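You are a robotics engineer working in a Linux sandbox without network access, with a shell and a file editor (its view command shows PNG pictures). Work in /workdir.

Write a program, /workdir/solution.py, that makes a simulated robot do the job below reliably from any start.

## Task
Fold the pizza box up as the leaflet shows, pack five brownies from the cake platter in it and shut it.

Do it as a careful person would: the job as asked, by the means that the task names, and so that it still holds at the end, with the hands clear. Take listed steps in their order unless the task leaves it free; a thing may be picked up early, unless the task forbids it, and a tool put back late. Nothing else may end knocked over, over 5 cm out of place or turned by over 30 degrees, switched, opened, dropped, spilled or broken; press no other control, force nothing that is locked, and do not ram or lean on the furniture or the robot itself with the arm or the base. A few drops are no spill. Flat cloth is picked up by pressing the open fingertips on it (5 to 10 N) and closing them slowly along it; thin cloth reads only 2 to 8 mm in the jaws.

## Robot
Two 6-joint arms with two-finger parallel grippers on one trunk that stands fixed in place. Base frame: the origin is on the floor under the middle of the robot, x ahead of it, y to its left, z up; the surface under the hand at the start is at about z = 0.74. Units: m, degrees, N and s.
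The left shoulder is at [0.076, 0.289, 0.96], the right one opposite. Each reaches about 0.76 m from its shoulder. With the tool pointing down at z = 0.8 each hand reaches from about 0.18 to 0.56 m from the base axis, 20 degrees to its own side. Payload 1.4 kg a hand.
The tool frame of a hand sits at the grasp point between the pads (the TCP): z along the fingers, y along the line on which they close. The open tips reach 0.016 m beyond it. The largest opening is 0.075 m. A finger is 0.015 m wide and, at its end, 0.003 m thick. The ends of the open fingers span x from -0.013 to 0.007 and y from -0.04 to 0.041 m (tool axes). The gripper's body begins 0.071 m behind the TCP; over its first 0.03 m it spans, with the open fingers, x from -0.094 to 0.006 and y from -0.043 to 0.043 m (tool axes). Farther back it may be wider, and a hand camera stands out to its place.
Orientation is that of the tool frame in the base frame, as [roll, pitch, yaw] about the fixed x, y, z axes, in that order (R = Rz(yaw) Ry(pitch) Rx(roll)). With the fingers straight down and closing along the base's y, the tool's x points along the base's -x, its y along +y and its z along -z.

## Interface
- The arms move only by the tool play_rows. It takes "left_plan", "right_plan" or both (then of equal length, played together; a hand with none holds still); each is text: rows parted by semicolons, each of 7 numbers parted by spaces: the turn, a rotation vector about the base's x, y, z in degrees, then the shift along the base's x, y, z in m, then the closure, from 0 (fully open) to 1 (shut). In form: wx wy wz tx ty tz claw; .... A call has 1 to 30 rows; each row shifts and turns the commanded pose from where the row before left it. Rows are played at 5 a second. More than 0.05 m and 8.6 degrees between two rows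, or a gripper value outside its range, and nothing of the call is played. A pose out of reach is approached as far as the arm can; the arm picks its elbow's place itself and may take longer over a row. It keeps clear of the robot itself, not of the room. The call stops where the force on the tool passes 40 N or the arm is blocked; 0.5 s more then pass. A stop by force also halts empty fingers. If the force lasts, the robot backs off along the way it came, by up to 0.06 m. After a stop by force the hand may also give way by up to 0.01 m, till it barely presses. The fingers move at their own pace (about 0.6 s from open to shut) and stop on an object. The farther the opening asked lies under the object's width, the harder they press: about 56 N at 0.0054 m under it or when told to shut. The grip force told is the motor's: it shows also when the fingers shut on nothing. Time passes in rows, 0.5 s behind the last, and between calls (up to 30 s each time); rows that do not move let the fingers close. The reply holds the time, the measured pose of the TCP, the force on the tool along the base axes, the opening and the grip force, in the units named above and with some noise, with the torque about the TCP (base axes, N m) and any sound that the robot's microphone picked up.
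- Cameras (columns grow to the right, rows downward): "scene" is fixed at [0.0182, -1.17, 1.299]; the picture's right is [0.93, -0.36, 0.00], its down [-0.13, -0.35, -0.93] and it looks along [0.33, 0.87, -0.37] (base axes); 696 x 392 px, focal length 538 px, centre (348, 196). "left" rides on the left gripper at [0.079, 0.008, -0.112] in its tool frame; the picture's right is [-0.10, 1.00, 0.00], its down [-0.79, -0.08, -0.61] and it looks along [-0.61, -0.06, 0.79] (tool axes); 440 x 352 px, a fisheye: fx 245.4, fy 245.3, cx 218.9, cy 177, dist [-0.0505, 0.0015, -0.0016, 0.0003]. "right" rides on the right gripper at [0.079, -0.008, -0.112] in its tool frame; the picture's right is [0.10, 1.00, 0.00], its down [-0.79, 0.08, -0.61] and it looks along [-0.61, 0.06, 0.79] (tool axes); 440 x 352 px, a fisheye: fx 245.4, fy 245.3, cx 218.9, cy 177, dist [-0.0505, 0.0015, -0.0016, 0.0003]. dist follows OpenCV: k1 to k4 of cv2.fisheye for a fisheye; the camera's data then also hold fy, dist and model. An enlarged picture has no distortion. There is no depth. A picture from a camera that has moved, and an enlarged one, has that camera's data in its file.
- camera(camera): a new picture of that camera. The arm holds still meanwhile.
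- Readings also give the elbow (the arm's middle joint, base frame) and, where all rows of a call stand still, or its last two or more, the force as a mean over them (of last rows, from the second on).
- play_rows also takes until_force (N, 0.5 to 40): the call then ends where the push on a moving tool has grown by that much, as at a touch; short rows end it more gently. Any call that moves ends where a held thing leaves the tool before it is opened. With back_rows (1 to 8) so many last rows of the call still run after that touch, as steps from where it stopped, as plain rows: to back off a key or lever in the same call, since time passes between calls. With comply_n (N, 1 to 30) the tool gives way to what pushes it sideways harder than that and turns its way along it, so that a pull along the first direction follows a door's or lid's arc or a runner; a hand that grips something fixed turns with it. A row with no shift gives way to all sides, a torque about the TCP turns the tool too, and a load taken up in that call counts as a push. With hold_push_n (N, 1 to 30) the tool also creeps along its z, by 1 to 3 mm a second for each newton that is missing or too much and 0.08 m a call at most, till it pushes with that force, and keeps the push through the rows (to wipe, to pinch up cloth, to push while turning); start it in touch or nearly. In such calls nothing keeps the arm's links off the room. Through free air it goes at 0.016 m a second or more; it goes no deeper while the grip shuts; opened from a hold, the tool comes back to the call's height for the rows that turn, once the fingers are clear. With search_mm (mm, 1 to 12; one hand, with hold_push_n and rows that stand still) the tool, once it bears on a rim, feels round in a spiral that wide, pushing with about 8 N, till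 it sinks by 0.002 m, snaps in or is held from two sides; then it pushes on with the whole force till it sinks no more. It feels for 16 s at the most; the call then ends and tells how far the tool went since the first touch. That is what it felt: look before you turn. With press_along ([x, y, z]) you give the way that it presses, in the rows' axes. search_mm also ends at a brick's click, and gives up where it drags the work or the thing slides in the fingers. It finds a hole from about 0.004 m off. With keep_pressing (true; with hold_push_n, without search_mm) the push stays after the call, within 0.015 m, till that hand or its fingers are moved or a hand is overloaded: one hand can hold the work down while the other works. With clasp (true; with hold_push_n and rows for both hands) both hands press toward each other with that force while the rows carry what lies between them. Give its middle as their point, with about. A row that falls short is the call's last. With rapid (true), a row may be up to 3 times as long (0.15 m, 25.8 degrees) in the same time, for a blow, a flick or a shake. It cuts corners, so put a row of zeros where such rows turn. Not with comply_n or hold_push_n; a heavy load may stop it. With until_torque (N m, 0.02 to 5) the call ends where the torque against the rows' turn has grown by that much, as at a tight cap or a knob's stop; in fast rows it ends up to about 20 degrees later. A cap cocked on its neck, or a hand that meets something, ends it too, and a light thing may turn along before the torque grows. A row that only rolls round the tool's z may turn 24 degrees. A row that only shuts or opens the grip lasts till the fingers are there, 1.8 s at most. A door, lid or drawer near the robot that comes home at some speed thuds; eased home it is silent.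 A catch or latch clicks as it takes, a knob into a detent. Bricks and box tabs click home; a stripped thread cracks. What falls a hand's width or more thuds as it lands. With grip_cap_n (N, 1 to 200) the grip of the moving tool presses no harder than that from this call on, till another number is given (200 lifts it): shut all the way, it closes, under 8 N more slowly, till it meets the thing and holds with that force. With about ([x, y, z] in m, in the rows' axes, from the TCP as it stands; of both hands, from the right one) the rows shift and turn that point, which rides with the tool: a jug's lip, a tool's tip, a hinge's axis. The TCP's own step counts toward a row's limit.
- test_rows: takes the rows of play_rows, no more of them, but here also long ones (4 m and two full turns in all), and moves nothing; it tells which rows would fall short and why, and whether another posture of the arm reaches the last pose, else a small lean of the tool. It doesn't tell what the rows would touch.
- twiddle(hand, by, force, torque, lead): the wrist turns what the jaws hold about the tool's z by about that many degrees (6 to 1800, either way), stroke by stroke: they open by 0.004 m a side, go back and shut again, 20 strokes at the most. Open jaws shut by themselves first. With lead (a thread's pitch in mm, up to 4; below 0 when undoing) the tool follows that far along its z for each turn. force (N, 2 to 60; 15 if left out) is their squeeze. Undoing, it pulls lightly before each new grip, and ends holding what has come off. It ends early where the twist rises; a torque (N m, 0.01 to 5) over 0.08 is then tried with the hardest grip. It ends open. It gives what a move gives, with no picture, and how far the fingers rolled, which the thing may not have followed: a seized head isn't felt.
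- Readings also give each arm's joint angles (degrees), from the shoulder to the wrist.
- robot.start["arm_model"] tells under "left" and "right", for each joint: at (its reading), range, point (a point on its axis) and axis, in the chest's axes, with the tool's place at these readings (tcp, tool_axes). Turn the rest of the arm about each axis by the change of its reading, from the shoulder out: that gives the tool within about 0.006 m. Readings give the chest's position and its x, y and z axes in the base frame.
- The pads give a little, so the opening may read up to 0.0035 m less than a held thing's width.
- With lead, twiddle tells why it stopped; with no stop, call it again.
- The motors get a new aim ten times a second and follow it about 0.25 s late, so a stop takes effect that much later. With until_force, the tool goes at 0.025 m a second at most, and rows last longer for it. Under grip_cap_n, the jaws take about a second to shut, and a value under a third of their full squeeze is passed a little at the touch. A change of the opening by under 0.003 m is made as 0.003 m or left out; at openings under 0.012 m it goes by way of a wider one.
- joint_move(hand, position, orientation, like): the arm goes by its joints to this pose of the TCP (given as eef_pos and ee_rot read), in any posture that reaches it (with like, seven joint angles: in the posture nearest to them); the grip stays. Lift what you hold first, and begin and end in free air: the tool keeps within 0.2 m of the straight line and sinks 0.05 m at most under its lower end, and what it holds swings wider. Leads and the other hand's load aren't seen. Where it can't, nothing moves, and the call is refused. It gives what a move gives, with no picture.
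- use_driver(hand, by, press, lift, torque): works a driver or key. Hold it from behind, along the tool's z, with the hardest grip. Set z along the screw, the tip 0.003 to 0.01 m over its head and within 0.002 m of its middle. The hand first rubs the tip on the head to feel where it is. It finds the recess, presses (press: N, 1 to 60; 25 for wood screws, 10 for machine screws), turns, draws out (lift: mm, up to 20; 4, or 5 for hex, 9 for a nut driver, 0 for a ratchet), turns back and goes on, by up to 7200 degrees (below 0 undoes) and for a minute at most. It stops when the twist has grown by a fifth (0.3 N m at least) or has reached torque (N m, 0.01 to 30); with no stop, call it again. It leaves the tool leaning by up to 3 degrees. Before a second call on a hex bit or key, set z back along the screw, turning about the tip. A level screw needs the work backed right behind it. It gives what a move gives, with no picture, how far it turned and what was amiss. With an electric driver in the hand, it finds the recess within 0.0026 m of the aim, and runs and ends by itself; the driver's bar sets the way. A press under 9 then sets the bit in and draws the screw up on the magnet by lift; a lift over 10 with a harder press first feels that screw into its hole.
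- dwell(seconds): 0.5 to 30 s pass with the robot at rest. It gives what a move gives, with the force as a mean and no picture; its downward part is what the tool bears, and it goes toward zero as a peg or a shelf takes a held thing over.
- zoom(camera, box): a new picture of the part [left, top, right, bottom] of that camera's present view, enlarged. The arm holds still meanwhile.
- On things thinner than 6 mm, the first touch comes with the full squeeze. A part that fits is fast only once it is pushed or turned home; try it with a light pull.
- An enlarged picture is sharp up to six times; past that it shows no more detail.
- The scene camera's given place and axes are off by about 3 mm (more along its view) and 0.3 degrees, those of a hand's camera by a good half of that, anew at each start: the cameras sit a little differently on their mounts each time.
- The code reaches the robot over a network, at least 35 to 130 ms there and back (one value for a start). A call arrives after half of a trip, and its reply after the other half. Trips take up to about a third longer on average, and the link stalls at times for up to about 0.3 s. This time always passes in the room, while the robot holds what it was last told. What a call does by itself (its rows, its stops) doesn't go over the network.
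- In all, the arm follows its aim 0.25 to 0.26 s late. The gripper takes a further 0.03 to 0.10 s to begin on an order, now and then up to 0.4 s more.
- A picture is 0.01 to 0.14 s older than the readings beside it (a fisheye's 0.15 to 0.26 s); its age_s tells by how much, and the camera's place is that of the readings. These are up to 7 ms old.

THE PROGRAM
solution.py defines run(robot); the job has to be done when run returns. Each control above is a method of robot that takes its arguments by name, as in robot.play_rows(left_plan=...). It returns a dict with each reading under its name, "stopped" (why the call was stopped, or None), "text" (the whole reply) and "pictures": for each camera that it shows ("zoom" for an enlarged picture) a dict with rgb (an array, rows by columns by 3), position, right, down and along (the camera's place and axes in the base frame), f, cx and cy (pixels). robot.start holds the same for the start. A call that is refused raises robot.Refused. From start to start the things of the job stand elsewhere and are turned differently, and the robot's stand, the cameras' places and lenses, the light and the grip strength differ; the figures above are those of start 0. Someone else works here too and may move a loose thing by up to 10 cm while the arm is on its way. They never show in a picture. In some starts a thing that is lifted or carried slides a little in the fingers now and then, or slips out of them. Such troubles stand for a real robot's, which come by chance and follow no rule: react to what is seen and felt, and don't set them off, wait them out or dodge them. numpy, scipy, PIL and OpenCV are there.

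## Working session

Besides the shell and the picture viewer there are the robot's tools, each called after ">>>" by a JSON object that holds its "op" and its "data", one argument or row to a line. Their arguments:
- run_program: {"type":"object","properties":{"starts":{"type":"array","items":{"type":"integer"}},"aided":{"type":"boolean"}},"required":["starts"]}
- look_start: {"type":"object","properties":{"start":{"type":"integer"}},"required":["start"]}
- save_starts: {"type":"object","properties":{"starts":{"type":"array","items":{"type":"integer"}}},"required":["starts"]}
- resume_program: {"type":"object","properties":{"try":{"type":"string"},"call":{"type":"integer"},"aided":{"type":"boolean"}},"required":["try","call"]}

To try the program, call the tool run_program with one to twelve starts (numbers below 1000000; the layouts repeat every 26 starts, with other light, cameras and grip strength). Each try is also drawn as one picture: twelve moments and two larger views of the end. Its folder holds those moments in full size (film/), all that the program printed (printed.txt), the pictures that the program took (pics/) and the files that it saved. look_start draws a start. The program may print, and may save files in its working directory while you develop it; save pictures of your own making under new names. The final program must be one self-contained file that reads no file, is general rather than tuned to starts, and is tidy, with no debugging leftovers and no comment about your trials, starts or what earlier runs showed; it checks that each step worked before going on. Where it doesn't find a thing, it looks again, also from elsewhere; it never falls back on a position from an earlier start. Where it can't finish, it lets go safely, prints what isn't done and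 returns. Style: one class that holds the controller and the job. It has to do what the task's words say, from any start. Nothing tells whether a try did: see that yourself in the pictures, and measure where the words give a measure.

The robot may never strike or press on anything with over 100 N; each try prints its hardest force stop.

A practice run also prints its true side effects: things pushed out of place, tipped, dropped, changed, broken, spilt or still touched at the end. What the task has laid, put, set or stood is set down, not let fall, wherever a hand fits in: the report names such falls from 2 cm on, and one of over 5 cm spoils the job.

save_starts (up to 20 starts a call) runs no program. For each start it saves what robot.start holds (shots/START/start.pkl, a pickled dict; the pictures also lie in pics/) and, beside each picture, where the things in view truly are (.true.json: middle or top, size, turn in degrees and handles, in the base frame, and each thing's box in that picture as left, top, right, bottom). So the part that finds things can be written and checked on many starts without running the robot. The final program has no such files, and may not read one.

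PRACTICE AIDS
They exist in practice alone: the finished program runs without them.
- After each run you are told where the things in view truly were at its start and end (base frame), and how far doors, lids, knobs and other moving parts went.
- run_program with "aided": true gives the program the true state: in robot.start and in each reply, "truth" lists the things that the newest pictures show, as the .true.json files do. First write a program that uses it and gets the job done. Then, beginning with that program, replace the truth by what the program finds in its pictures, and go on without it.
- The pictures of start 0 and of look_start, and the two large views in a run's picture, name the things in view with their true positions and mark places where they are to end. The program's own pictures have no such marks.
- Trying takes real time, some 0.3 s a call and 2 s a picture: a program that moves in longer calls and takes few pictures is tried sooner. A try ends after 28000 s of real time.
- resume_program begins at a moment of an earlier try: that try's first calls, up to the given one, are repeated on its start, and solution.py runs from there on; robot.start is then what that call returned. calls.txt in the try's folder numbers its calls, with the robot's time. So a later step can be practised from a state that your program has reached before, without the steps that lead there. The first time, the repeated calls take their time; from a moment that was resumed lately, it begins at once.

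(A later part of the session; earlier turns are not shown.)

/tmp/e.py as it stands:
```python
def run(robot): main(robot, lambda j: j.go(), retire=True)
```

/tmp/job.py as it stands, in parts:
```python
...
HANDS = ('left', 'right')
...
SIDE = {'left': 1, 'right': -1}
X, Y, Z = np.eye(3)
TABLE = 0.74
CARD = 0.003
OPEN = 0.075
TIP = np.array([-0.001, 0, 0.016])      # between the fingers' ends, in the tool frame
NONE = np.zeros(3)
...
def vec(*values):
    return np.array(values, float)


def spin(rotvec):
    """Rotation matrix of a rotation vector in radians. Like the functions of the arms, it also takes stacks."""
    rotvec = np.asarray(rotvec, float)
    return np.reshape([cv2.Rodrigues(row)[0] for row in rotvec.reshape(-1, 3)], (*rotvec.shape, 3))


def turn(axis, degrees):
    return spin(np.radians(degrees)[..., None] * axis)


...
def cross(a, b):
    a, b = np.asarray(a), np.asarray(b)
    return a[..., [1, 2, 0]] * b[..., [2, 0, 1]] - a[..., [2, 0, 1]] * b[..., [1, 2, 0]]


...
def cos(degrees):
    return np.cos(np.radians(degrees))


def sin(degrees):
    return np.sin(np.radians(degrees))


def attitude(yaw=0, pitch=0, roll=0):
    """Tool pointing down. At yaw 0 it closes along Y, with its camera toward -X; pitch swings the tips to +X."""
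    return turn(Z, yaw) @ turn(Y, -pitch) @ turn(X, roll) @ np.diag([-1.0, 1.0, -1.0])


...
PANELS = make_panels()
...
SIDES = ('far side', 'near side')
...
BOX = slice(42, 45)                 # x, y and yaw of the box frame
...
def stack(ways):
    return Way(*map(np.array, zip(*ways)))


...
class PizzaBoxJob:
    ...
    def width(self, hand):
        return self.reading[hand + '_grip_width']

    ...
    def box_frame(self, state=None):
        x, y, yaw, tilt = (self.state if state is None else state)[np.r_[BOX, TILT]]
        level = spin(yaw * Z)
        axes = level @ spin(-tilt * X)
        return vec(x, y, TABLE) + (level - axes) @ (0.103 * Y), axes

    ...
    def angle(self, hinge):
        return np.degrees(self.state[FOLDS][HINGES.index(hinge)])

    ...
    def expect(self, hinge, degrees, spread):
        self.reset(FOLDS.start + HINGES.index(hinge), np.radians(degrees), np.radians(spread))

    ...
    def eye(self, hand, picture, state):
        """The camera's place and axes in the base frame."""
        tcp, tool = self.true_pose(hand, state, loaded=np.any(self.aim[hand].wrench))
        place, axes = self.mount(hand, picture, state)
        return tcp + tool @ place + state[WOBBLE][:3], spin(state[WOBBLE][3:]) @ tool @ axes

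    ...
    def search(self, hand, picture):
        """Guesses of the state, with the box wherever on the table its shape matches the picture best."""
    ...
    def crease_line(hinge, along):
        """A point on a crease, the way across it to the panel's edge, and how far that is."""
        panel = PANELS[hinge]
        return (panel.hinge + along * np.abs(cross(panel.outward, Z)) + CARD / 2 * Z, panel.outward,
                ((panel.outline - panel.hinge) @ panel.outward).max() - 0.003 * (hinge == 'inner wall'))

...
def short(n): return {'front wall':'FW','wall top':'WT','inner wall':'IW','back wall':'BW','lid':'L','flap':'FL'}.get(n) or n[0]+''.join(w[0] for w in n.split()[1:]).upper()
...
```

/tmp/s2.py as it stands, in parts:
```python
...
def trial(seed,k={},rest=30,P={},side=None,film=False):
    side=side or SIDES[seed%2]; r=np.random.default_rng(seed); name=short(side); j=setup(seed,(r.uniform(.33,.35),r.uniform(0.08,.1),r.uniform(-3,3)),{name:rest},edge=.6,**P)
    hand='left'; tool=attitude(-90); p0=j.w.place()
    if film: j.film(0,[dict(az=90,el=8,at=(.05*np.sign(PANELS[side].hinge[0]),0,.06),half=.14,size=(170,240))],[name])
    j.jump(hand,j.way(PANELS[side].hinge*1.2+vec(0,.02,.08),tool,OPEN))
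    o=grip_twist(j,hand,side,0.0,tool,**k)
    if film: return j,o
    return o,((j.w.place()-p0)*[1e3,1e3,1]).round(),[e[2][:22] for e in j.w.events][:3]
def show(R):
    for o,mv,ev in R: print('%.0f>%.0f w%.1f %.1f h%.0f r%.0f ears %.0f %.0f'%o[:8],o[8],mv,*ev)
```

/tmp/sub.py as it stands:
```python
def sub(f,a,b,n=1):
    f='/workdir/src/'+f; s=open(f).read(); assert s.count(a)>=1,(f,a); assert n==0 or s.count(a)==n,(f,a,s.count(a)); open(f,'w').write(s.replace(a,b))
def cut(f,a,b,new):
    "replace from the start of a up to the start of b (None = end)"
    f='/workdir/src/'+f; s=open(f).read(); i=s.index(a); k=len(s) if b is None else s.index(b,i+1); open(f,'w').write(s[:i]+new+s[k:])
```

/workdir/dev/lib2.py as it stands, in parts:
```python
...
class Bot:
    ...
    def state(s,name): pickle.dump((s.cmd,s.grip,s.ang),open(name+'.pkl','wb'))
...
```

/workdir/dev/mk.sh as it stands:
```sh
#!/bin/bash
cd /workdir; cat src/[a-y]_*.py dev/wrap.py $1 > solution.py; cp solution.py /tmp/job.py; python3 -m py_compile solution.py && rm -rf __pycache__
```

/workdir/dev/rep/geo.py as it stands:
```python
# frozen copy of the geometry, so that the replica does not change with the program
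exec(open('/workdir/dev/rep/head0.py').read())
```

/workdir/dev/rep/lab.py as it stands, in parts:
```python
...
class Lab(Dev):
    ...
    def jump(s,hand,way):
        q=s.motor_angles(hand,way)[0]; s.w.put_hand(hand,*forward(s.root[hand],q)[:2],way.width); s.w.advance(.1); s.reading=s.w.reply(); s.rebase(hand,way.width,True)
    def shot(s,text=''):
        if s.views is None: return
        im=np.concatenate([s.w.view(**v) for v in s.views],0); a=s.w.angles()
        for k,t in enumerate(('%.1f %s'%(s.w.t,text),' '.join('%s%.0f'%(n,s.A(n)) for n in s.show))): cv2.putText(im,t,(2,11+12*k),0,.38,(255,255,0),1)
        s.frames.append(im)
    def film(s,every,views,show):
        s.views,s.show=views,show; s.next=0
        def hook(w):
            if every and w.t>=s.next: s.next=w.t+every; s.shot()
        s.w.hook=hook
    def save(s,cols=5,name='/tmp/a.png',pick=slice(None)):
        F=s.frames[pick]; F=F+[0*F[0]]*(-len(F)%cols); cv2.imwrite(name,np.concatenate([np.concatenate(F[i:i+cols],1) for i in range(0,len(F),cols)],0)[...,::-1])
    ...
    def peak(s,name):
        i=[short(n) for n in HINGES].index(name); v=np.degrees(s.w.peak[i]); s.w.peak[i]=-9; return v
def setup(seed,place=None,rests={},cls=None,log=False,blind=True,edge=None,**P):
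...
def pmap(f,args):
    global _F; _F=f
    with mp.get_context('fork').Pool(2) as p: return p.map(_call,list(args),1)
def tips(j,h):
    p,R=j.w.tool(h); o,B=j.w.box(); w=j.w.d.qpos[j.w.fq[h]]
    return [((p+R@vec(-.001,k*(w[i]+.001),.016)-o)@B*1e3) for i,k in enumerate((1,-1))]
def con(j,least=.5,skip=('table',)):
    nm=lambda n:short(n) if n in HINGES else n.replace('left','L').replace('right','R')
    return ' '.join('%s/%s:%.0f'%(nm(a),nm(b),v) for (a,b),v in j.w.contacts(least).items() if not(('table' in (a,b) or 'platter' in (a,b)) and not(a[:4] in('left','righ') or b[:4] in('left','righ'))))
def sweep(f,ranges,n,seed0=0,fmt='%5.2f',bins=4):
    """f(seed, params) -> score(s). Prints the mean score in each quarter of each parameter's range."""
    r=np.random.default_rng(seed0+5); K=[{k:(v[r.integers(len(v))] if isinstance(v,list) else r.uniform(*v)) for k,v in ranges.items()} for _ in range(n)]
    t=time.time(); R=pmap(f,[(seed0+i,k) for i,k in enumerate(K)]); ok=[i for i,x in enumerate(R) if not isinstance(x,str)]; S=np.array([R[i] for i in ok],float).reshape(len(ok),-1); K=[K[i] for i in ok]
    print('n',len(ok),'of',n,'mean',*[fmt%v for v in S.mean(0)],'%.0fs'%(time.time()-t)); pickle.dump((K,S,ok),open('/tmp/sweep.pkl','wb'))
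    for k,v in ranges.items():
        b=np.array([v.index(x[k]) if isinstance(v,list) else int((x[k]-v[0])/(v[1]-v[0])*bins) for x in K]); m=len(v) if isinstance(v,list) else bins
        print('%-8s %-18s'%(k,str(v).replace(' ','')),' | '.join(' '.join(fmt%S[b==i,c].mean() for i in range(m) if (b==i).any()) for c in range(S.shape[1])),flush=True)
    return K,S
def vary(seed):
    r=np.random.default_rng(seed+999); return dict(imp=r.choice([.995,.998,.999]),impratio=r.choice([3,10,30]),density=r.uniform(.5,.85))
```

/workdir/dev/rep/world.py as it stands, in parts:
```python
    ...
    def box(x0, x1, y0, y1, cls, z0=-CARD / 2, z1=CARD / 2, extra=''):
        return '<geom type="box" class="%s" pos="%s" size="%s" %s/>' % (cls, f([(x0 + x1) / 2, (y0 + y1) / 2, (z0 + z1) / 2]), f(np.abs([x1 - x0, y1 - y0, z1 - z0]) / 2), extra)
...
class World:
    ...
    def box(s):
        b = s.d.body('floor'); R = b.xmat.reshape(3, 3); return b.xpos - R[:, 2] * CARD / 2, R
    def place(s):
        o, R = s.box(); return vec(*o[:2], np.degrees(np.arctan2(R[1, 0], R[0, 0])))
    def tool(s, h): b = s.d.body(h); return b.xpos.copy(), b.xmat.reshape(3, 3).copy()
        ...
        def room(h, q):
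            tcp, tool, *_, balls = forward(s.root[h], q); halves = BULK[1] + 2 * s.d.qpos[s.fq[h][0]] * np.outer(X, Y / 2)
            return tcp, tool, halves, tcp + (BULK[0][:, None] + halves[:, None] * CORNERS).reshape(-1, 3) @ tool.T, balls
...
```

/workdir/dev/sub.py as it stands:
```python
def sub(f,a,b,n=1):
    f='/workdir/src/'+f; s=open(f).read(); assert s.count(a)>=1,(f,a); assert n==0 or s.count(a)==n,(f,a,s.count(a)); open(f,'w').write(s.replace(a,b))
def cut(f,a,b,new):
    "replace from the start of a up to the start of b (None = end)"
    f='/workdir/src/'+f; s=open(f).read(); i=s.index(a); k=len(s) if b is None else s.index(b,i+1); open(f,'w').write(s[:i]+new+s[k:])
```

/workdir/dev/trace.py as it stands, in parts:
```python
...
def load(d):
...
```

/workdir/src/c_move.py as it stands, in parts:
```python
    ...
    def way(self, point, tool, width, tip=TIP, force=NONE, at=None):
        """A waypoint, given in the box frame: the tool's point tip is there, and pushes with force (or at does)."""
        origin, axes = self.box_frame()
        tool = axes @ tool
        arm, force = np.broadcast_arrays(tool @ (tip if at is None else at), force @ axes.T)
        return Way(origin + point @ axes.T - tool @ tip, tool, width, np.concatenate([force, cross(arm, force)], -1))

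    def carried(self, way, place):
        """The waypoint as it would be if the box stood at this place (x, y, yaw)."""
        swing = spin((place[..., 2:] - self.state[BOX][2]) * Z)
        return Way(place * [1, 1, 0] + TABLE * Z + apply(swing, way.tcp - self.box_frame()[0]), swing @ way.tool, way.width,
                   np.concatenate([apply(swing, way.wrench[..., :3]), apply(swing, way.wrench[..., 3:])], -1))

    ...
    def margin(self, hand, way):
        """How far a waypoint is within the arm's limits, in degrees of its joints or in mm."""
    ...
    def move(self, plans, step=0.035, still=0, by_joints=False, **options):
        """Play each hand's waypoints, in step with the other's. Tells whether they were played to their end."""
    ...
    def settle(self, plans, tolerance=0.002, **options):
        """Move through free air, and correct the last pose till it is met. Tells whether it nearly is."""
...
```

```bash
cd /workdir; cat > /tmp/t.py <<'EOF'
exec(open('/tmp/s2.py').read())
j,o=trial(1,film=True,rest=45); print(j.w.events[:3]); print(j.w.place())
j,o=trial(0,film=True); j.save(5)
EOF
time python3 /tmp/t.py; grep -n "events" -B12 -A3 dev/rep/world.py | sed -n 1,80p | cut -c1-260
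```

```text
[(1.1800000000000006, 'left', 'it would meet the robot'), (2.1600000000000015, 'left', 'it would meet the robot'), (3.3400000000000025, 'left', 'it would meet the robot')]
[ 0.3  0.1 -2.1]
74-        for k, sp in (('moment', .15), ('keep', .03), ('mu_table', .1), ('mu_pad', .08)): P[k] *= 1 + sp * rng.uniform(-1, 1)
75-        s.root = {h: vec(.06, y, 0) + s.chest for h, y in zip(HANDS, (.3, -.3))}; s.err = {h: rng.normal(size=21).clip(-2, 2) * ARM_SPREAD * .7 * P['err'] for h in HANDS}
76-        for h in HANDS: s.err[h][6:12] = np.abs(s.err[h][6:12]) * .5
77-        s.wave = {h: (rng.normal(size=(6, 6)) * 2, rng.uniform(0, 7, 6)) for h in HANDS}; s.phase = rng.uniform(0, 7, (4, 12))
78-        s.m = m = mujoco.MjModel.from_xml_string(build(P, {h: s.root[h] + s.err[h][12:15] for h in HANDS}, brownies)); s.d = d = mujoco.MjData(m)
79-        s.hj = np.array([m.joint(h).id for h in HINGES]); s.hq, s.hv = m.jnt_qposadr[s.hj], m.jnt_dofadr[s.hj]
80-        s.M = np.array([(LENGTH.get(h) or LENGTH[h.split()[-1]]) * (P['ear'] if 'ear' in h.split() else 1) for h in HINGES]) * P['moment']; s.rest = np.zeros(len(HINGES)); s.peak = np.zeros(len(HINGES))
81-        s.aq = {h: m.joint(h + '0').qposadr[0] + np.arange(6) for h in HANDS}; s.av = {h: m.joint(h + '0').dofadr[0] + np.arange(6) for h in HANDS}
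82-        s.allq, s.allv = np.r_[s.aq['left'], s.aq['right']], np.r_[s.av['left'], s.av['right']]
83-        s.fq = {h: [m.joint('%sf%d' % (h, k)).qposadr[0] for k in (1, -1)] for h in HANDS}; s.act = {h: 7 * i + np.arange(6) for i, h in enumerate(HANDS)}
84-        s.fric = np.tile(np.radians([.25, .62, .4, .3, .36, .3]) * STIFFNESS, 2) * P['arm_fric']
85-        s.cmd, s.qc, s.off, s.wgoal, s.wnow, s.cap, s.queue, s.mount = {}, {}, {}, {}, {}, {}, [], {}
86:        s.heard, s.clicked, s.hardest, s.t, s.events, s.hook = [], [False, False], 0, 0.0, [], None
87-        s.set_box(place)
88-        for h in HANDS:
89-            pose = np.array(st[h + '_eef_pos']), Rotation.from_euler('xyz', st[h + '_ee_rot'], degrees=True).as_matrix(); c = s.cams[h]
--
176-        for R in rows.values():
177-            if len(R) != n or n > 30 or np.linalg.norm(R[:, :3], axis=1).max() > 8.6 * k or np.linalg.norm(R[:, 3:6], axis=1).max() > .05 * k or not np.isfinite(R).all(): raise s.Refused('rows')
178-        for h in rows:
179-            if grip_cap_n: s.cap[h] = min(grip_cap_n, 56)
180-        s.advance(0.08); text = ''; claw = {h: s.wgoal[h] for h in rows}
181-        for i in range(n):
182-            step = {}
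183-            for h, R in rows.items():
184-                c = s.cmd[h]; step[h] = None
185-                if np.any(R[i, :6]):
186-                    end = c[0] + R[i, 3:6], spin(np.radians(R[i, :3])) @ c[1]; why = s.barred(h, *end)
187-                    if why:
188:                        if why not in text: text += '\n%s hand out of reach in row %d: %s' % (h, i + 1, why); s.events.append((s.t, h, why))
189-                    else: s.cmd[h] = end; step[h] = s.qc[h], inverse(s.root[h], *end)[0]; s.qc[h] = step[h][1]; s.off[h] = s.bias(h, s.read_q(h))
190-            for j, share in enumerate((.5, 1)):
191-                for h, R in rows.items():
--
193-                    s.queue.append((s.t + .1 * j + .14, h, q, None)); s.queue.append((s.t + .06, h, None, OPEN * (1 - R[i, 6])))
194-            s.queue.sort(key=lambda e: e[0]); s.advance(0.2)
195-            for h, R in rows.items():
196-                w = OPEN * (1 - R[i, 6])
197-                if step[h] is None and abs(w - claw[h]) > .001 and all(v is None for v in step.values()):
198-                    for _ in range(8):
199-                        if abs(s.d.qvel[s.av[h][-1] + 1]) < .002: break
200-                        s.advance(0.2)
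201-                claw[h] = w
202-            for h in HANDS:
203-                F = np.linalg.norm(s.wrench(h)[:3]); s.hardest = max(s.hardest, F); lagging = np.linalg.norm(s.cmd[h][0] - forward(s.root[h], s.read_q(h))[0])
204-                if F > 40 or (lagging > .11 and np.abs(s.d.qvel[s.av[h]]).max() < .05):
205:                    s.queue = []; s.events.append((s.t, h, 'stop %.0f' % F))
206-                    for g in HANDS:
207-                        s.qc[g] = s.read_q(g); s.cmd[g] = forward(s.root[g], s.qc[g])[:2]; s.d.ctrl[s.act[g]] = s.qc[g] + s.off[g]
208-                    s.advance(0.5); return s.reply('in row %d the force on the %s hand passed its limit (%.0f N)' % (i + 1, h, F), text)
real	0m4.325s
user	0m4.207s
sys	0m0.115s
```

View /tmp/a.png

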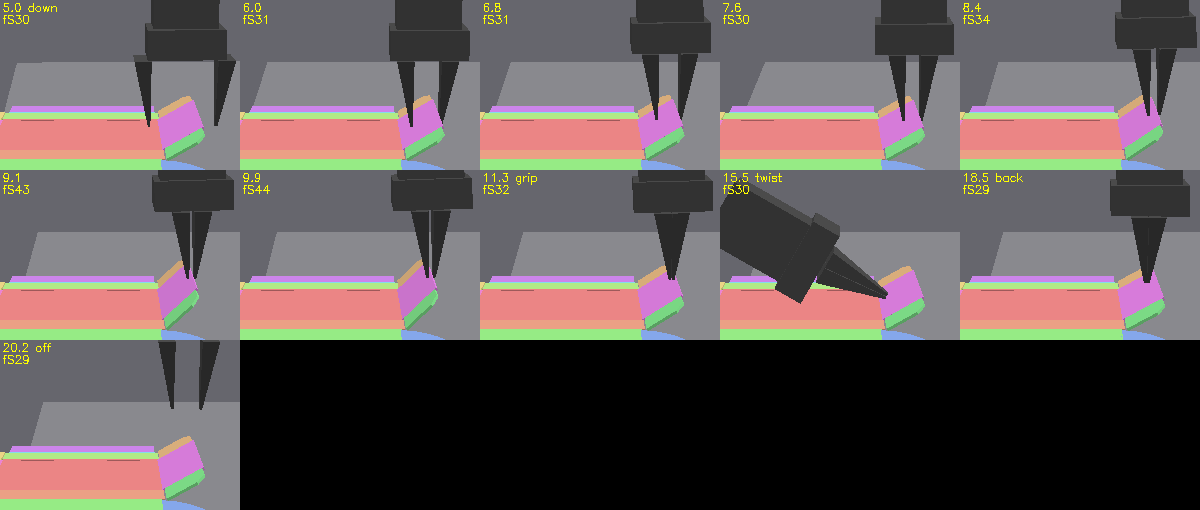

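```bash
cd /workdir; sed -i 's/r.uniform(.33,.35)/r.uniform(.33,.35)+.03*(side=="near side")/' /tmp/s2.py; cat > /tmp/t.py <<'EOF'
exec(open('/tmp/s2.py').read())
for rest in (20,30,45): print(rest); show(pmap(trial,[(s,dict(z0=.007,r0=.009),rest) for s in range(6)]))
j,o=trial(0,dict(z0=.007,r0=.009),film=True); j.save(5)
EOF
time python3 /tmp/t.py
```

```text
20
22>19 w0.0 0.0 h-0 r12 ears -0 -0 fS/Lf-1:2 [-27.  -1.  -0.]
79>36 w11.0 0.0 h-0 r26 ears -0 -0 Lf1/nS:1 [2. 3. 1.] joint 4 at its limit
22>18 w0.0 0.0 h-0 r12 ears -0 -0 fS/Lf-1:1 [-28.  -3.   0.]
20>18 w0.0 0.0 h-0 r5 ears -0 -0 floor/Lf1:2 [-7.  2.  1.] it would meet the robo it would meet the robo it would meet the robo
32>19 w0.0 0.0 h-0 r12 ears -0 -0 fS/Lf-1:2 [-25.  -3.   1.]
38>32 w0.0 0.0 h-0 r12 ears -0 -0 Lf1/nS:2 [56. -5. -1.] joint 4 at its limit
30
79>34 w6.1 0.7 h-0 r40 ears -0 -0 fS/Lf-1:2 [-4. -3. -0.]
136>75 w2.9 3.5 h-0 r39 ears -0 -0 floor/nFE:47 floor/nBE:51 FW/nFE:5 BW/nBE:5 Lf1/nS:26 Lf-1/nS:29 [-13.   4.   0.] joint 4 at its limit
90>40 w5.9 0.0 h-0 r41 ears -0 -0  [ 2. -0. -1.]
30>28 w1.3 1.2 h-0 r6 ears -0 -0 floor/Lf1:2 [-8.  2.  1.] it would meet the robo it would meet the robo it would meet the robo
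50>28 w6.2 0.9 h-0 r35 ears -0 -0 fS/Lf-1:1 [-3. -1. -1.]
132>72 w2.9 2.9 h-0 r40 ears -0 -0 floor/nFE:20 floor/nBE:22 FW/nFE:4 BW/nBE:4 Lf1/nS:19 Lf-1/nS:22 [-10.   6.  -0.] joint 4 at its limit
45
151>83 w2.9 1.2 h0 r21 ears -37 -38 fFE/floor:36 fBE/floor:36 fS/Lf1:15 fS/Lf-1:15 [ 7. -6.  1.]
137>76 w2.9 2.9 h-0 r21 ears -0 -0 floor/nFE:74 floor/nBE:81 FW/nFE:8 BW/nBE:8 Lf1/nS:27 Lf-1/nS:27 [-11.   3.  -1.] joint 4 at its limit
150>83 w3.0 1.1 h0 r18 ears -37 -38 fFE/floor:34 fBE/floor:34 fS/Lf1:13 fS/Lf-1:13 [ 7. -8.  1.]
137>72 w2.9 2.8 h0 r13 ears -0 -0 floor/nFE:56 floor/nBE:62 floor/Lf1:71 FW/nFE:3 BW/nBE:3 Lf1/nS:70 Lf-1/nS:31 [-1.  2. -0.] it would meet the robo joint 4 at its limit
151>83 w3.0 1.2 h0 r20 ears -37 -37 fFE/floor:39 fBE/floor:39 fS/Lf1:15 fS/Lf-1:15 [ 4. -4. -0.]
134>73 w1.4 1.7 h0 r17 ears -0 -0 floor/nFE:38 floor/nBE:42 FW/nFE:7 BW/nBE:8 Lf1/nS:22 Lf-1/nS:18 [1. 5. 0.] joint 4 at its limit
real	0m24.651s
user	0m42.574s
sys	0m0.290s
```

View /tmp/a.png

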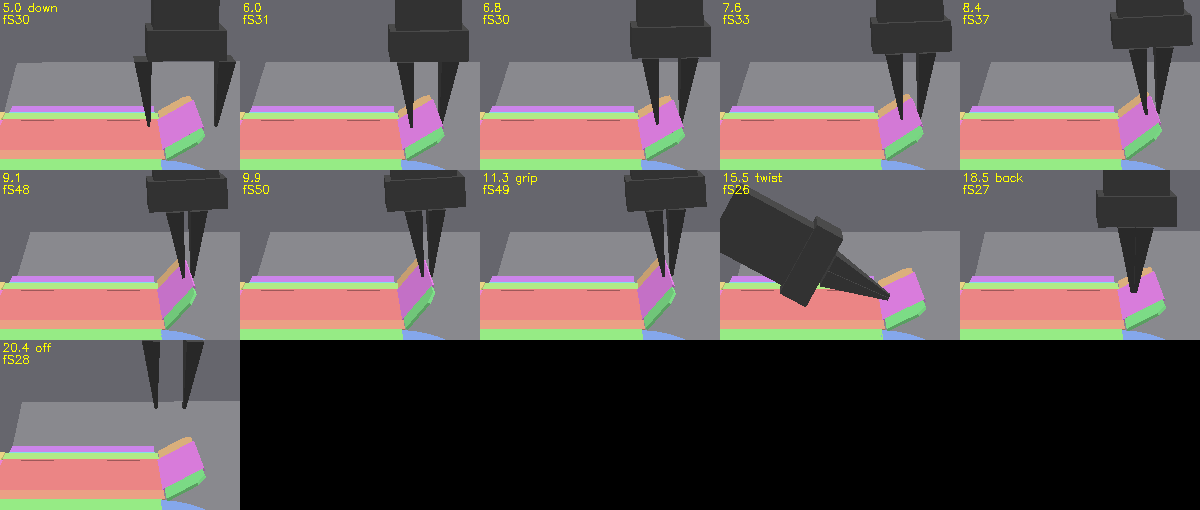

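```bash
cd /workdir; cat > /tmp/s2.py <<'EOF'
exec(open('/workdir/dev/rep/lab.py').read())
D=dict(z0=.003,r0=.012,n=6,end=150,tq=.5,press=2,P=6,lean=10,dx=0,dz=0,cap=200,up=0,fol=1.0)
def grip_twist(j,hand,side,along,tool,only=False,**k):
    p=type('P',(),{**D,**k}); origin,out,radius=j.crease_line(side,along); axis=cross(out,Z); rest=j.angle(side); name=short(side); outer=np.sign(tool[:,1]@out)
    origin=origin+p.dx*out+p.dz*Z; T=turn(axis,-p.lean)@tool
    def astride(x,w,z,P=0,cmd=None): return j.way(origin*[1,1,0]+x*out+z*Z,T,w if cmd is None else cmd,TIP+outer*w/2*Y,-P*Z)
    def held(a,w=0,tq=0,press=0,r=p.r0):
        x=j.way(origin+r*(cos(a)*out+sin(a)*Z),turn(axis,a-90)@tool,w,force=-press*Z)
        return x._replace(wrench=x.wrench+np.r_[NONE,j.box_frame()[1]@axis*tq])
    x0=radius*cos(rest)+.008; w0=min(OPEN,x0+.012)
    j.settle({hand:[astride(x0,w0,.04)]},.003); j.move({hand:[astride(x0,w0,p.z0),astride(x0,w0,p.z0,p.P*.3)]},step=.02,still=1); j.shot('down')
    P=[astride(x0*(1-s*p.fol)+.003*s,w0*(1-s),p.z0+s*p.up,p.P) for s in np.arange(1,p.n+1)/p.n]
    if j.views:
        for x in P: j.move({hand:[x]},grip_cap_n=p.cap); j.shot()
    else: j.move({hand:P},grip_cap_n=p.cap,still=1)
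    j.move({hand:[held(90,press=p.press)]},still=2,grip_cap_n=200); j.shot('grip'); w0=j.width(hand)*1e3; h0=j.w.box()[0][2]-TABLE; r=(tips(j,hand)[0]-origin*1e3)[2]
    if only: return (2<w0<3.5 and j.A(name)>80), (2<w0<3.5 and j.A(name)>80 and r<27), h0*1e3
    A=np.linspace(90,p.end,8)[1:]; j.move({hand:[held(a,0,np.interp(a,(90,125,150),(.1,.25,p.tq)),p.press) for a in A]},still=3); j.shot('twist'); c=con(j); w1=j.width(hand)*1e3
    j.move({hand:[held(a) for a in (130,110,90)]},still=1); j.shot('back')
    j.settle({hand:[held(90,.03),held(90,.03,r=.08)]},.03); j.shot('off')
    return j.peak(name),j.A(name),w0,w1,h0*1e3,r,j.A(name[0]+'FE'),j.A(name[0]+'BE'),c
def trial(seed,k={},rest=30,P={},side=None,film=False):
    k=dict(k); rest=k.pop('rest',rest); side=side or SIDES[seed%2]; r=np.random.default_rng(seed); name=short(side); j=setup(seed,(r.uniform(.32,.34)+.05*(side=="near side"),r.uniform(0.08,.1),r.uniform(-3,3)),{name:rest},edge=.56,**P)
    hand='left'; tool=attitude(-90); p0=j.w.place()
    if film: j.film(0,[dict(az=90,el=8,at=(.05*np.sign(PANELS[side].hinge[0]),0,.06),half=.14,size=(170,240))],[name])
    j.jump(hand,j.way(PANELS[side].hinge*1.2+vec(0,.02,.08),tool,OPEN))
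    o=grip_twist(j,hand,side,0.0,tool,**k)
    if film: return j,o
    if k.get('only'): return (*o,len(j.w.events)>0)
    return o,((j.w.place()-p0)*[1e3,1e3,1]).round(),[e[2][:22] for e in j.w.events][:3]
def show(R):
    for o,mv,ev in R: print('%.0f>%.0f w%.1f %.1f h%.0f r%.0f ears %.0f %.0f'%o[:8],o[8],mv,*ev)
EOF
cat > /tmp/t.py <<'EOF'
exec(open('/tmp/s2.py').read())
sweep(lambda s,k: trial(s,dict(k,only=True),P=vary(s)),dict(rest=(18,48),lean=(0,24),P=(0,16),cap=[8,15,30,200],n=[3,6,10],up=(0,.01),fol=(.5,1.3),z0=(0,.008)),400)
EOF
time python3 /tmp/t.py
```

```text
n 400 of 400 mean  0.70  0.42  0.75  0.33 215s
rest     (18,48)             0.70  0.69  0.74  0.67 |  0.02  0.40  0.61  0.67 |  0.12  0.11  0.61  2.11 |  0.39  0.37  0.27  0.29
lean     (0,24)              0.75  0.77  0.79  0.50 |  0.45  0.51  0.44  0.28 |  0.97  0.69  0.44  0.92 |  0.04  0.09  0.44  0.71
P        (0,16)              0.64  0.76  0.69  0.70 |  0.33  0.50  0.44  0.40 |  0.25  0.75  0.93  1.00 |  0.25  0.35  0.31  0.41
cap      [8,15,30,200]       0.73  0.69  0.71  0.68 |  0.44  0.36  0.43  0.45 |  0.92  0.60  0.82  0.65 |  0.29  0.33  0.40  0.30
n        [3,6,10]            0.65  0.74  0.71 |  0.33  0.48  0.46 |  0.66  0.87  0.71 |  0.36  0.38  0.26
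up       (0,0.01)            0.74  0.66  0.74  0.65 |  0.41  0.45  0.47  0.34 |  0.95  0.56  0.64  0.80 |  0.33  0.28  0.33  0.40
fol      (0.5,1.3)           0.65  0.75  0.71  0.69 |  0.32  0.43  0.43  0.49 |  0.36  0.78  0.73  1.09 |  0.39  0.36  0.27  0.31
z0       (0,0.008)           0.66  0.72  0.78  0.66 |  0.34  0.51  0.55  0.30 |  0.78  1.18  0.52  0.43 |  0.36  0.29  0.29  0.37
real	3m35.733s
user	7m4.577s
sys	0m0.767s
```

```bash
cd /workdir; cat >> dev/rep/lab.py <<'EOF'
def marg(cond=lambda k,s,i:True,fmt='%5.2f',bins=4):
    K,S,ok=pickle.load(open('/tmp/sweep.pkl','rb')); I=[n for n in range(len(K)) if cond(K[n],S[n],ok[n])]; K=[K[n] for n in I]; S=S[I]; print('n',len(I),'mean',*[fmt%v for v in S.mean(0)])
    for k in K[0]:
        v=[x[k] for x in K]; u=sorted(set(v),key=str if isinstance(v[0],str) else None); b=np.array([u.index(x) for x in v]) if len(u)<8 else np.argsort(np.argsort(v))*bins//len(v)
        print('%-8s %-18s'%(k,str(u).replace(' ','') if len(u)<8 else '%.3g..%.3g'%(u[0],u[-1])),' | '.join(' '.join(fmt%S[b==i,c].mean() for i in range(b.max()+1)) for c in range(S.shape[1])))
EOF
cat > /tmp/t.py <<'EOF'
exec(open('/tmp/s2.py').read())
marg(lambda k,s,i: not s[3])
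K,S,ok=pickle.load(open('/tmp/sweep.pkl','rb'))
for k,s,i in list(zip(K,S,ok)):
    if not s[3] and not s[0] and k['rest']>32 and k['lean']>5: print(i,{a:round(b,3) for a,b in k.items()},s)
EOF
time python3 /tmp/t.py | head -24
```

```text
n 267 mean  0.80  0.50  0.84  0.00
rest     18.1..48            0.85  0.85  0.79  0.71 |  0.03  0.54  0.73  0.71 |  0.14  0.10  0.94  2.19 |  0.00  0.00  0.00  0.00
lean     3.26e-05..24        0.72  0.82  0.81  0.86 |  0.43  0.57  0.54  0.47 |  1.11  0.84  0.61  0.79 |  0.00  0.00  0.00  0.00
P        0.14..16            0.76  0.84  0.79  0.82 |  0.42  0.57  0.54  0.48 |  0.31  0.98  1.29  0.77 |  0.00  0.00  0.00  0.00
cap      [8,15,30,200]       0.82  0.81  0.83  0.74 |  0.54  0.44  0.58  0.46 |  0.84  0.86  0.73  0.90 |  0.00  0.00  0.00  0.00
n        [3,6,10]            0.78  0.84  0.78 |  0.38  0.57  0.56 |  0.69  0.91  0.92 |  0.00  0.00  0.00
up       1.69e-05..0.00997   0.84  0.81  0.75  0.82 |  0.46  0.57  0.46  0.52 |  1.04  0.85  0.78  0.67 |  0.00  0.00  0.00  0.00
fol      0.506..1.3          0.79  0.85  0.81  0.76 |  0.40  0.55  0.51  0.55 |  0.56  0.87  0.76  1.17 |  0.00  0.00  0.00  0.00
z0       1.83e-05..0.00799   0.70  0.85  0.88  0.77 |  0.40  0.61  0.58  0.41 |  1.07  0.91  0.78  0.59 |  0.00  0.00  0.00  0.00
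8 {'rest': 34.685, 'lean': 5.763, 'P': 11.863, 'cap': 8, 'n': 10, 'up': 0.007, 'fol': 0.871, 'z0': 0.002} [0. 0. 0. 0.]
13 {'rest': 46.049, 'lean': 22.168, 'P': 5.238, 'cap': 15, 'n': 10, 'up': 0.002, 'fol': 1.159, 'z0': 0.001} [0.  0.  6.7 0. ]
31 {'rest': 41.451, 'lean': 7.742, 'P': 10.012, 'cap': 15, 'n': 6, 'up': 0.001, 'fol': 1.108, 'z0': 0.007} [0.  0.  4.1 0. ]
54 {'rest': 44.9, 'lean': 11.26, 'P': 3.815, 'cap': 30, 'n': 10, 'up': 0.009, 'fol': 0.601, 'z0': 0.002} [0.  0.  1.1 0. ]
63 {'rest': 40.13, 'lean': 9.046, 'P': 5.465, 'cap': 200, 'n': 3, 'up': 0.005, 'fol': 1.296, 'z0': 0.001} [0. 0. 3. 0.]
69 {'rest': 32.321, 'lean': 20.799, 'P': 5.679, 'cap': 8, 'n': 10, 'up': 0.005, 'fol': 1.255, 'z0': 0.003} [0.  0.  0.1 0. ]
92 {'rest': 47.775, 'lean': 8.014, 'P': 1.755, 'cap': 15, 'n': 3, 'up': 0.002, 'fol': 0.824, 'z0': 0.006} [0.  0.  0.8 0. ]
96 {'rest': 39.97, 'lean': 14.051, 'P': 12.773, 'cap': 8, 'n': 3, 'up': 0.004, 'fol': 0.966, 'z0': 0.007} [0.  0.  0.1 0. ]
122 {'rest': 37.977, 'lean': 5.421, 'P': 14.169, 'cap': 200, 'n': 6, 'up': 0.005, 'fol': 0.634, 'z0': 0.004} [0.  0.  1.1 0. ]
146 {'rest': 45.116, 'lean': 6.225, 'P': 12.2, 'cap': 30, 'n': 10, 'up': 0.004, 'fol': 1.06, 'z0': 0.007} [0.  0.  0.5 0. ]
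176 {'rest': 36.123, 'lean': 10.913, 'P': 5.321, 'cap': 30, 'n': 10, 'up': 0.003, 'fol': 1.134, 'z0': 0.006} [0.  0.  0.2 0. ]
179 {'rest': 38.249, 'lean': 14.727, 'P': 10.175, 'cap': 200, 'n': 10, 'up': 0.001, 'fol': 0.916, 'z0': 0.0} [0. 0. 5. 0.]
199 {'rest': 47.51, 'lean': 8.542, 'P': 8.872, 'cap': 15, 'n': 6, 'up': 0.002, 'fol': 0.832, 'z0': 0.005} [0.  0.  5.2 0. ]
217 {'rest': 40.204, 'lean': 7.957, 'P': 2.727, 'cap': 8, 'n': 3, 'up': 0.006, 'fol': 0.607, 'z0': 0.0} [0.  0.  0.2 0. ]
232 {'rest': 47.385, 'lean': 11.313, 'P': 6.651, 'cap': 200, 'n': 6, 'up': 0.001, 'fol': 1.201, 'z0': 0.005} [0.  0.  0.3 0. ]
real	0m1.181s
user	0m1.039s
sys	0m0.129s
```

```bash
cd /workdir; cat > /tmp/t.py <<'EOF'
exec(open('/tmp/s2.py').read())
j=setup(0,(.35,.1,0),edge=.6); j.state[:42]=0; j.state[BOX]=.35,.1,0
for side in SIDES:
  origin,out,radius=j.crease_line(side,0); axis=cross(out,Z)
  for x in (.33,.35,.37,.39):
    R=[]
    for hand,y,yaw,along,ty,pitch in product(HANDS,(-.1,-.05,0,.05,.1,.15,.2,.25,.3),(-20,-10,0,10,20),(0,),(90,-90),(-20,0,20)):
        j.state[BOX]=x,y,np.radians(yaw); tool=turn(X,pitch)@attitude(ty); W=[]
        for a in (80,90,120,140,152):
            w=j.way(origin+along*Y+.02*(cos(a)*out+sin(a)*Z),turn(axis,a-90)@tool,0 if a>80 else .05); W.append(w._replace(wrench=np.r_[NONE,j.box_frame()[1]@axis*.5*(a>150)]))
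        R.append((j.margin(hand,stack(W)).min().round(1),hand[0],y,yaw,ty,pitch))
    R.sort(reverse=True); print(side,x,*R[:5]); print('   yaw0 pitch0:',*[r for r in R if r[3]==0 and r[5]==0][:6])
EOF
time python3 /tmp/t.py | sed 's/np.float64//g'
```

```text
far side 0.33 ((31.7), 'l', 0.15, 20, -90, 0) ((29.6), 'l', 0.15, 10, -90, 0) ((28.7), 'l', 0.2, 20, -90, 0) ((28.2), 'r', -0.1, -20, 90, 0) ((28.2), 'l', 0.1, 20, -90, 0)
   yaw0 pitch0: ((23.3), 'r', -0.1, 0, 90, 0) ((23.3), 'l', 0.1, 0, -90, 0) ((17.5), 'l', 0.15, 0, -90, 0) ((15.9), 'r', -0.05, 0, 90, 0) ((15.9), 'l', 0.05, 0, -90, 0) ((3.7), 'l', 0.2, 0, -90, 0)
far side 0.35 ((39.2), 'r', 0, -20, 90, 20) ((39.2), 'l', 0, 20, -90, -20) ((36.2), 'r', 0.05, -20, 90, 20) ((36.2), 'l', -0.05, 20, -90, -20) ((32.3), 'r', 0, -10, 90, 20)
   yaw0 pitch0: ((18.8), 'l', 0.15, 0, -90, 0) ((18.5), 'r', -0.1, 0, 90, 0) ((18.5), 'l', 0.1, 0, -90, 0) ((6.6), 'l', 0.2, 0, -90, 0) ((5.5), 'r', -0.05, 0, 90, 0) ((5.5), 'l', 0.05, 0, -90, 0)
far side 0.37 ((41.3), 'r', 0, -20, 90, 20) ((41.3), 'l', 0, 20, -90, -20) ((31.9), 'r', -0.05, -20, 90, 20) ((31.9), 'l', 0.05, 20, -90, -20) ((30.9), 'r', 0, -10, 90, 20)
   yaw0 pitch0: ((19.2), 'l', 0.15, 0, -90, 0) ((12.3), 'r', -0.1, 0, 90, 0) ((12.3), 'l', 0.1, 0, -90, 0) ((9.7), 'l', 0.2, 0, -90, 0) ((4.0), 'r', -0.1, 0, -90, 0) ((4.0), 'l', 0.1, 0, 90, 0)
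far side 0.39 ((35.8), 'r', 0, -20, 90, 20) ((35.8), 'l', 0, 20, -90, -20) ((32.8), 'r', -0.05, -20, 90, 20) ((32.8), 'l', 0.05, 20, -90, -20) ((24.5), 'r', -0.05, -10, 90, 20)
   yaw0 pitch0: ((13.1), 'l', 0.15, 0, -90, 0) ((12.9), 'l', 0.2, 0, -90, 0) ((6.9), 'l', 0.15, 0, 90, 0) ((5.3), 'r', -0.1, 0, -90, 0) ((5.3), 'l', 0.1, 0, 90, 0) ((4.9), 'l', 0.25, 0, -90, 0)
near side 0.33 ((-2.1), 'l', 0.25, 20, -90, 0) ((-2.1), 'l', 0.2, 20, -90, 0) ((-2.1), 'l', 0.15, 20, -90, 0) ((-3.9), 'r', -0.1, -20, 90, 0) ((-3.9), 'l', 0.1, 20, -90, 0)
   yaw0 pitch0: ((-10.8), 'l', 0.2, 0, -90, 0) ((-10.8), 'l', 0.15, 0, -90, 0) ((-14.9), 'r', -0.1, 0, 90, 0) ((-14.9), 'l', 0.1, 0, -90, 0) ((-20.2), 'r', -0.1, 0, -90, 0) ((-20.2), 'l', 0.1, 0, 90, 0)
near side 0.35 ((10.4), 'r', 0.1, -20, 90, 20) ((10.4), 'r', 0.05, -20, 90, 20) ((10.4), 'r', 0, -20, 90, 20) ((10.4), 'r', -0.05, -20, 90, 20) ((10.4), 'r', -0.1, -20, 90, 20)
   yaw0 pitch0: ((-6.2), 'l', 0.25, 0, 90, 0) ((-6.6), 'l', 0.3, 0, 90, 0) ((-6.6), 'l', 0.3, 0, -90, 0) ((-6.9), 'l', 0.2, 0, 90, 0) ((-8.0), 'l', 0.25, 0, -90, 0) ((-8.6), 'l', 0.15, 0, 90, 0)
near side 0.37 ((15.4), 'r', 0.05, -20, 90, 20) ((15.4), 'l', -0.05, 20, -90, -20) ((13.7), 'r', 0, -20, 90, 20) ((13.7), 'l', 0, 20, -90, -20) ((10.6), 'r', -0.05, -20, 90, 20)
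   yaw0 pitch0: ((-10.9), 'l', 0.25, 0, 90, 0) ((-11.3), 'l', 0.3, 0, 90, 0) ((-11.3), 'l', 0.3, 0, -90, 0) ((-11.7), 'l', 0.2, 0, 90, 0) ((-12.9), 'l', 0.25, 0, -90, 0) ((-13.6), 'l', 0.15, 0, 90, 0)
near side 0.39 ((5.2), 'r', 0, -20, 90, 20) ((5.2), 'l', 0, 20, -90, -20) ((3.7), 'r', -0.05, -20, 90, 20) ((3.7), 'l', 0.05, 20, -90, -20) ((1.2), 'r', -0.1, -20, 90, 20)
   yaw0 pitch0: ((-16.2), 'l', 0.25, 0, 90, 0) ((-16.7), 'l', 0.3, 0, 90, 0) ((-16.7), 'l', 0.3, 0, -90, 0) ((-17.1), 'l', 0.2, 0, 90, 0) ((-18.6), 'l', 0.25, 0, -90, 0) ((-19.4), 'l', 0.15, 0, 90, 0)
real	0m9.617s
user	0m9.517s
sys	0m0.097s
```

```bash
cd /workdir; cat > /tmp/t.py <<'EOF'
exec(open('/tmp/s2.py').read())
j=setup(0,(.35,.1,0),edge=.6); j.state[:42]=0; j.state[BOX]=.35,.1,0
side='near side'; origin,out,radius=j.crease_line(side,0); axis=cross(out,Z)
places=np.array(list(product(np.arange(.28,.5,.01),np.arange(-.25,.31,.05),np.radians(np.arange(-30,31,5)))))
for pe,up in ((.48,79),(.53,79),(.58,79),(.63,0),(.68,0)):
    j.platter_edge=pe; j.table_edge=pe-.35; j.expect('far side',up,1); j.expect('near side',90,1); room=j.room(places); R=[]
    for hand,along,ty,pitch in product(HANDS,(-.07,0,.07),(90,-90),(-25,-12,0,12,25)):
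        tool=turn(X,pitch)@attitude(ty); W=[]
        for a in (80,90,120,140,152):
            w=j.way(origin+along*Y+.02*(cos(a)*out+sin(a)*Z),turn(axis,a-90)@tool,0 if a>80 else .05); W.append(w._replace(wrench=np.r_[NONE,j.box_frame()[1]@axis*.5*(a>150)]))
        m=np.minimum(j.margin(hand,j.carried(stack(W),places[:,None])).min(1),room+3); i=m.argmax()
        R.append((m[i].round(1),hand[0],along,ty,pitch,(places[i]*[1e3,1e3,57.3]).round()))
    R.sort(reverse=True,key=lambda r:r[0]); print(pe,*R[:4],sep='\n  '); print('   pitch0:',*[r for r in R if r[4]==0][:4],sep='\n  ')
EOF
time python3 /tmp/t.py | sed 's/np.float64//g; s/array//'
```

```text
0.48
  ((9.3), 'r', 0.07, 90, 25, ([340.,  -0., -10.]))
  ((5.3), 'r', -0.07, -90, 25, ([ 360., -100.,   -5.]))
  ((4.9), 'r', 0, 90, 25, ([ 350., -100.,  -10.]))
  ((4.9), 'r', 0.07, 90, 0, ([ 290., -150.,  -30.]))
   pitch0:
  ((4.9), 'r', 0.07, 90, 0, ([ 290., -150.,  -30.]))
  ((-0.8), 'l', 0.07, 90, 0, ([300., 250., -30.]))
  ((-4.3), 'r', 0, 90, 0, ([ 340., -250.,  -15.]))
  ((-5.3), 'r', -0.07, 90, 0, ([ 350., -150.,  -10.]))
0.53
  ((23.3), 'r', 0.07, 90, 12, ([320., -50., -30.]))
  ((22.8), 'r', 0.07, 90, 25, ([ 340., -100.,  -20.]))
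  ((17.3), 'r', 0, 90, 25, ([360.,  50., -15.]))
  ((11.2), 'r', 0, 90, 12, ([350., -50., -25.]))
   pitch0:
  ((4.9), 'r', 0.07, 90, 0, ([ 290., -150.,  -30.]))
  ((4.8), 'r', 0, 90, 0, ([ 330., -100.,  -30.]))
  ((1.1), 'l', 0.07, 90, 0, ([300., 300., -30.]))
  ((0.9), 'r', -0.07, 90, 0, ([ 360., -100.,  -25.]))
0.58
  ((24.6), 'r', 0.07, 90, 25, ([ 340., -150.,  -25.]))
  ((24.1), 'r', 0, 90, 25, ([ 370., -100.,  -30.]))
  ((23.3), 'r', -0.07, 90, 25, ([390.,  50., -20.]))
  ((23.3), 'r', 0.07, 90, 12, ([320., -50., -30.]))
   pitch0:
  ((4.9), 'l', -0.07, -90, 0, ([290., 150.,  30.]))
  ((4.9), 'r', -0.07, 90, 0, ([ 360., -100.,  -30.]))
  ((4.9), 'r', 0.07, 90, 0, ([ 290., -150.,  -30.]))
  ((4.8), 'r', 0, 90, 0, ([ 330., -100.,  -30.]))
0.63
  ((25.0), 'r', -0.07, 90, 25, ([410., -50., -30.]))
  ((24.6), 'r', 0, 90, 25, ([ 390., -100.,  -30.]))
  ((24.2), 'r', 0.07, 90, 25, ([ 370., -150.,  -30.]))
  ((23.5), 'r', -0.07, 90, 12, ([390., 100., -30.]))
   pitch0:
  ((4.9), 'r', -0.07, 90, 0, ([ 360., -100.,  -30.]))
  ((4.8), 'l', 0, -90, 0, ([330., 100.,  30.]))
  ((4.8), 'r', 0, 90, 0, ([ 330., -100.,  -30.]))
  ((0.9), 'l', 0.07, -90, 0, ([360., 100.,  25.]))
0.68
  ((25.2), 'r', -0.07, 90, 25, ([420., -50., -30.]))
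  ((24.0), 'l', 0.07, -90, -25, ([400.,  -0.,  25.]))
  ((23.7), 'r', 0, 90, 25, ([ 400., -100.,  -30.]))
  ((22.2), 'r', 0.07, 90, 25, ([ 400., -100.,  -30.]))
   pitch0:
  ((0.4), 'l', 0.07, -90, 0, ([380.,  50.,  30.]))
  ((0.4), 'r', -0.07, 90, 0, ([380., -50., -30.]))
  ((-4.7), 'l', -0.07, 90, 0, ([370., 300., -30.]))
  ((-5.7), 'l', 0, 90, 0, ([370., 300.,  25.]))
real	7m55.029s
user	7m49.896s
sys	0m4.998s
```

```bash
cd /workdir; exec 2>&1; python3 - <<'EOF'
exec(open('/tmp/sub.py').read())
sub('a_head.py','''    rotvec = np.asarray(rotvec, float)
    return np.reshape([cv2.Rodrigues(row)[0] for row in rotvec.reshape(-1, 3)], (*rotvec.shape, 3))
''','''    angle = np.sqrt(np.square(rotvec).sum(-1))[..., None, None] + 1e-12
    skew = (rotvec @ SKEW).reshape(*angle.shape[:-2], 3, 3) / angle
    return EYE + np.sin(angle) * skew + (1 - np.cos(angle)) * (skew @ skew)
''')
sub('a_head.py','X, Y, Z = np.eye(3)\n','EYE = X, Y, Z = np.eye(3)\nSKEW = np.cross(EYE, EYE[:, None]).reshape(3, 9)\n')
EOF
dev/mk.sh /tmp/e.py; cd /tmp; python3 -c "
from job import *
import timeit
v=vec(.3,-.5,.8); print(np.abs(spin(v)-cv2.Rodrigues(v)[0]).max(), timeit.timeit(lambda:spin(v),number=10000)*100,'us')
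"; cd /workdir; for s in runs/054_start*; do python3 - $s <<'EOF'
import sys,re
L=open(sys.argv[1]+'/log.txt').read().split('\n'); b=None; o=[]
for i,l in enumerate(L):
    m=re.search(r' B(-?\d+,-?\d+,-?[\d.]+)',l)
    if m: b=m.group(1)
    if l.startswith('SLIDE'): o.append([b,l[9:],None])
    if o and o[-1][2] is None and 'SEE' in l and 'slide_box' in l: o[-1][2]=b
print(sys.argv[1][9:],' | '.join('%s>%s=%s'%tuple(x) for x in o))
EOF
done
```

```text
2.5068835896036035e-13 9.15370590009843 us
start0 428,-40,3.0>362,50,7=371,32,6.0 | 371,34,6.0>446,50,-7=427,52,-2.0 | 427,52,-2.0>446,50,-7=438,50,-6.0 | 440,51,-7.0>422,50,0=416,51,0.0
start1 276,13,-32.0>375,0,-7=278,15,-32.0 | 278,15,-32.0>375,0,-7=278,15,-32.0 | 278,15,-32.0>375,0,-7=278,15,-32.0 | 278,15,-32.0>375,0,-7=278,16,-32.0
start13 476,-110,-6.0>397,100,0=414,59,-3.0 | 375,68,17.0>397,100,0=389,91,5.0 | 379,94,10.0>493,50,0=463,53,7.0 | 463,53,7.0>493,50,0=483,44,4.0 | 483,44,4.0>493,50,0=492,42,1.0 | 516,28,-2.0>493,50,0=502,42,-1.0 | 503,32,0.0>421,50,0=443,41,-1.0
start20 366,60,6.0>408,100,-7=385,89,-4.0 | 385,89,-4.0>408,100,-7=396,91,-7.0 | 406,98,-12.0>408,100,0=403,92,-5.0
start24 446,-17,-16.0>374,50,7=386,50,3.0 | 382,52,5.0>470,100,0=453,95,2.0 | 453,95,2.0>470,100,0=472,106,1.0 | 505,79,-18.0>470,100,0=487,100,-6.0 | 498,101,-10.0>470,100,0=484,106,-3.0 | 506,102,-13.0>470,100,0=484,103,-6.0 | 501,104,-12.0>470,100,0=484,106,-4.0
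start4 474,182,-3.0>401,100,7=399,116,6.0 | 395,118,9.0>485,150,-7=470,151,-3.0 | 470,151,-3.0>497,50,0=491,72,-1.0 | 502,68,-5.0>497,50,0=496,56,0.0 | 500,56,-2.0>473,50,0=474,54,0.0 | 474,46,0.0>413,50,0=419,54,0.0
start6 280,-100,11.0>287,50,0=288,18,3.0 | 242,33,-11.0>347,100,-7=329,75,-6.0 | 329,75,-6.0>347,100,-7=357,91,-7.0
start7 446,147,0.0>388,100,0=395,105,0.0 | 339,93,17.0>364,100,0=361,92,1.0 | 338,92,12.0>364,100,0=361,92,-1.0 | 338,93,10.0>364,100,0=352,93,3.0 | 352,93,3.0>472,100,0=460,90,0.0 | 460,90,0.0>472,100,0=472,89,-1.0 | 475,75,-2.0>424,50,0=435,47,-2.0 | 462,48,-10.0>448,50,0=461,30,-7.0
start8 285,-86,-10.0>346,0,-7=343,-17,-6.0 | 343,-17,-6.0>346,0,-7=355,-1,-6.0
start9 350,62,5.0>403,50,-7=375,53,-2.0 | 375,53,-2.0>403,50,-7=397,50,-5.0 | 398,47,-5.0>355,50,0=364,49,-4.0
```

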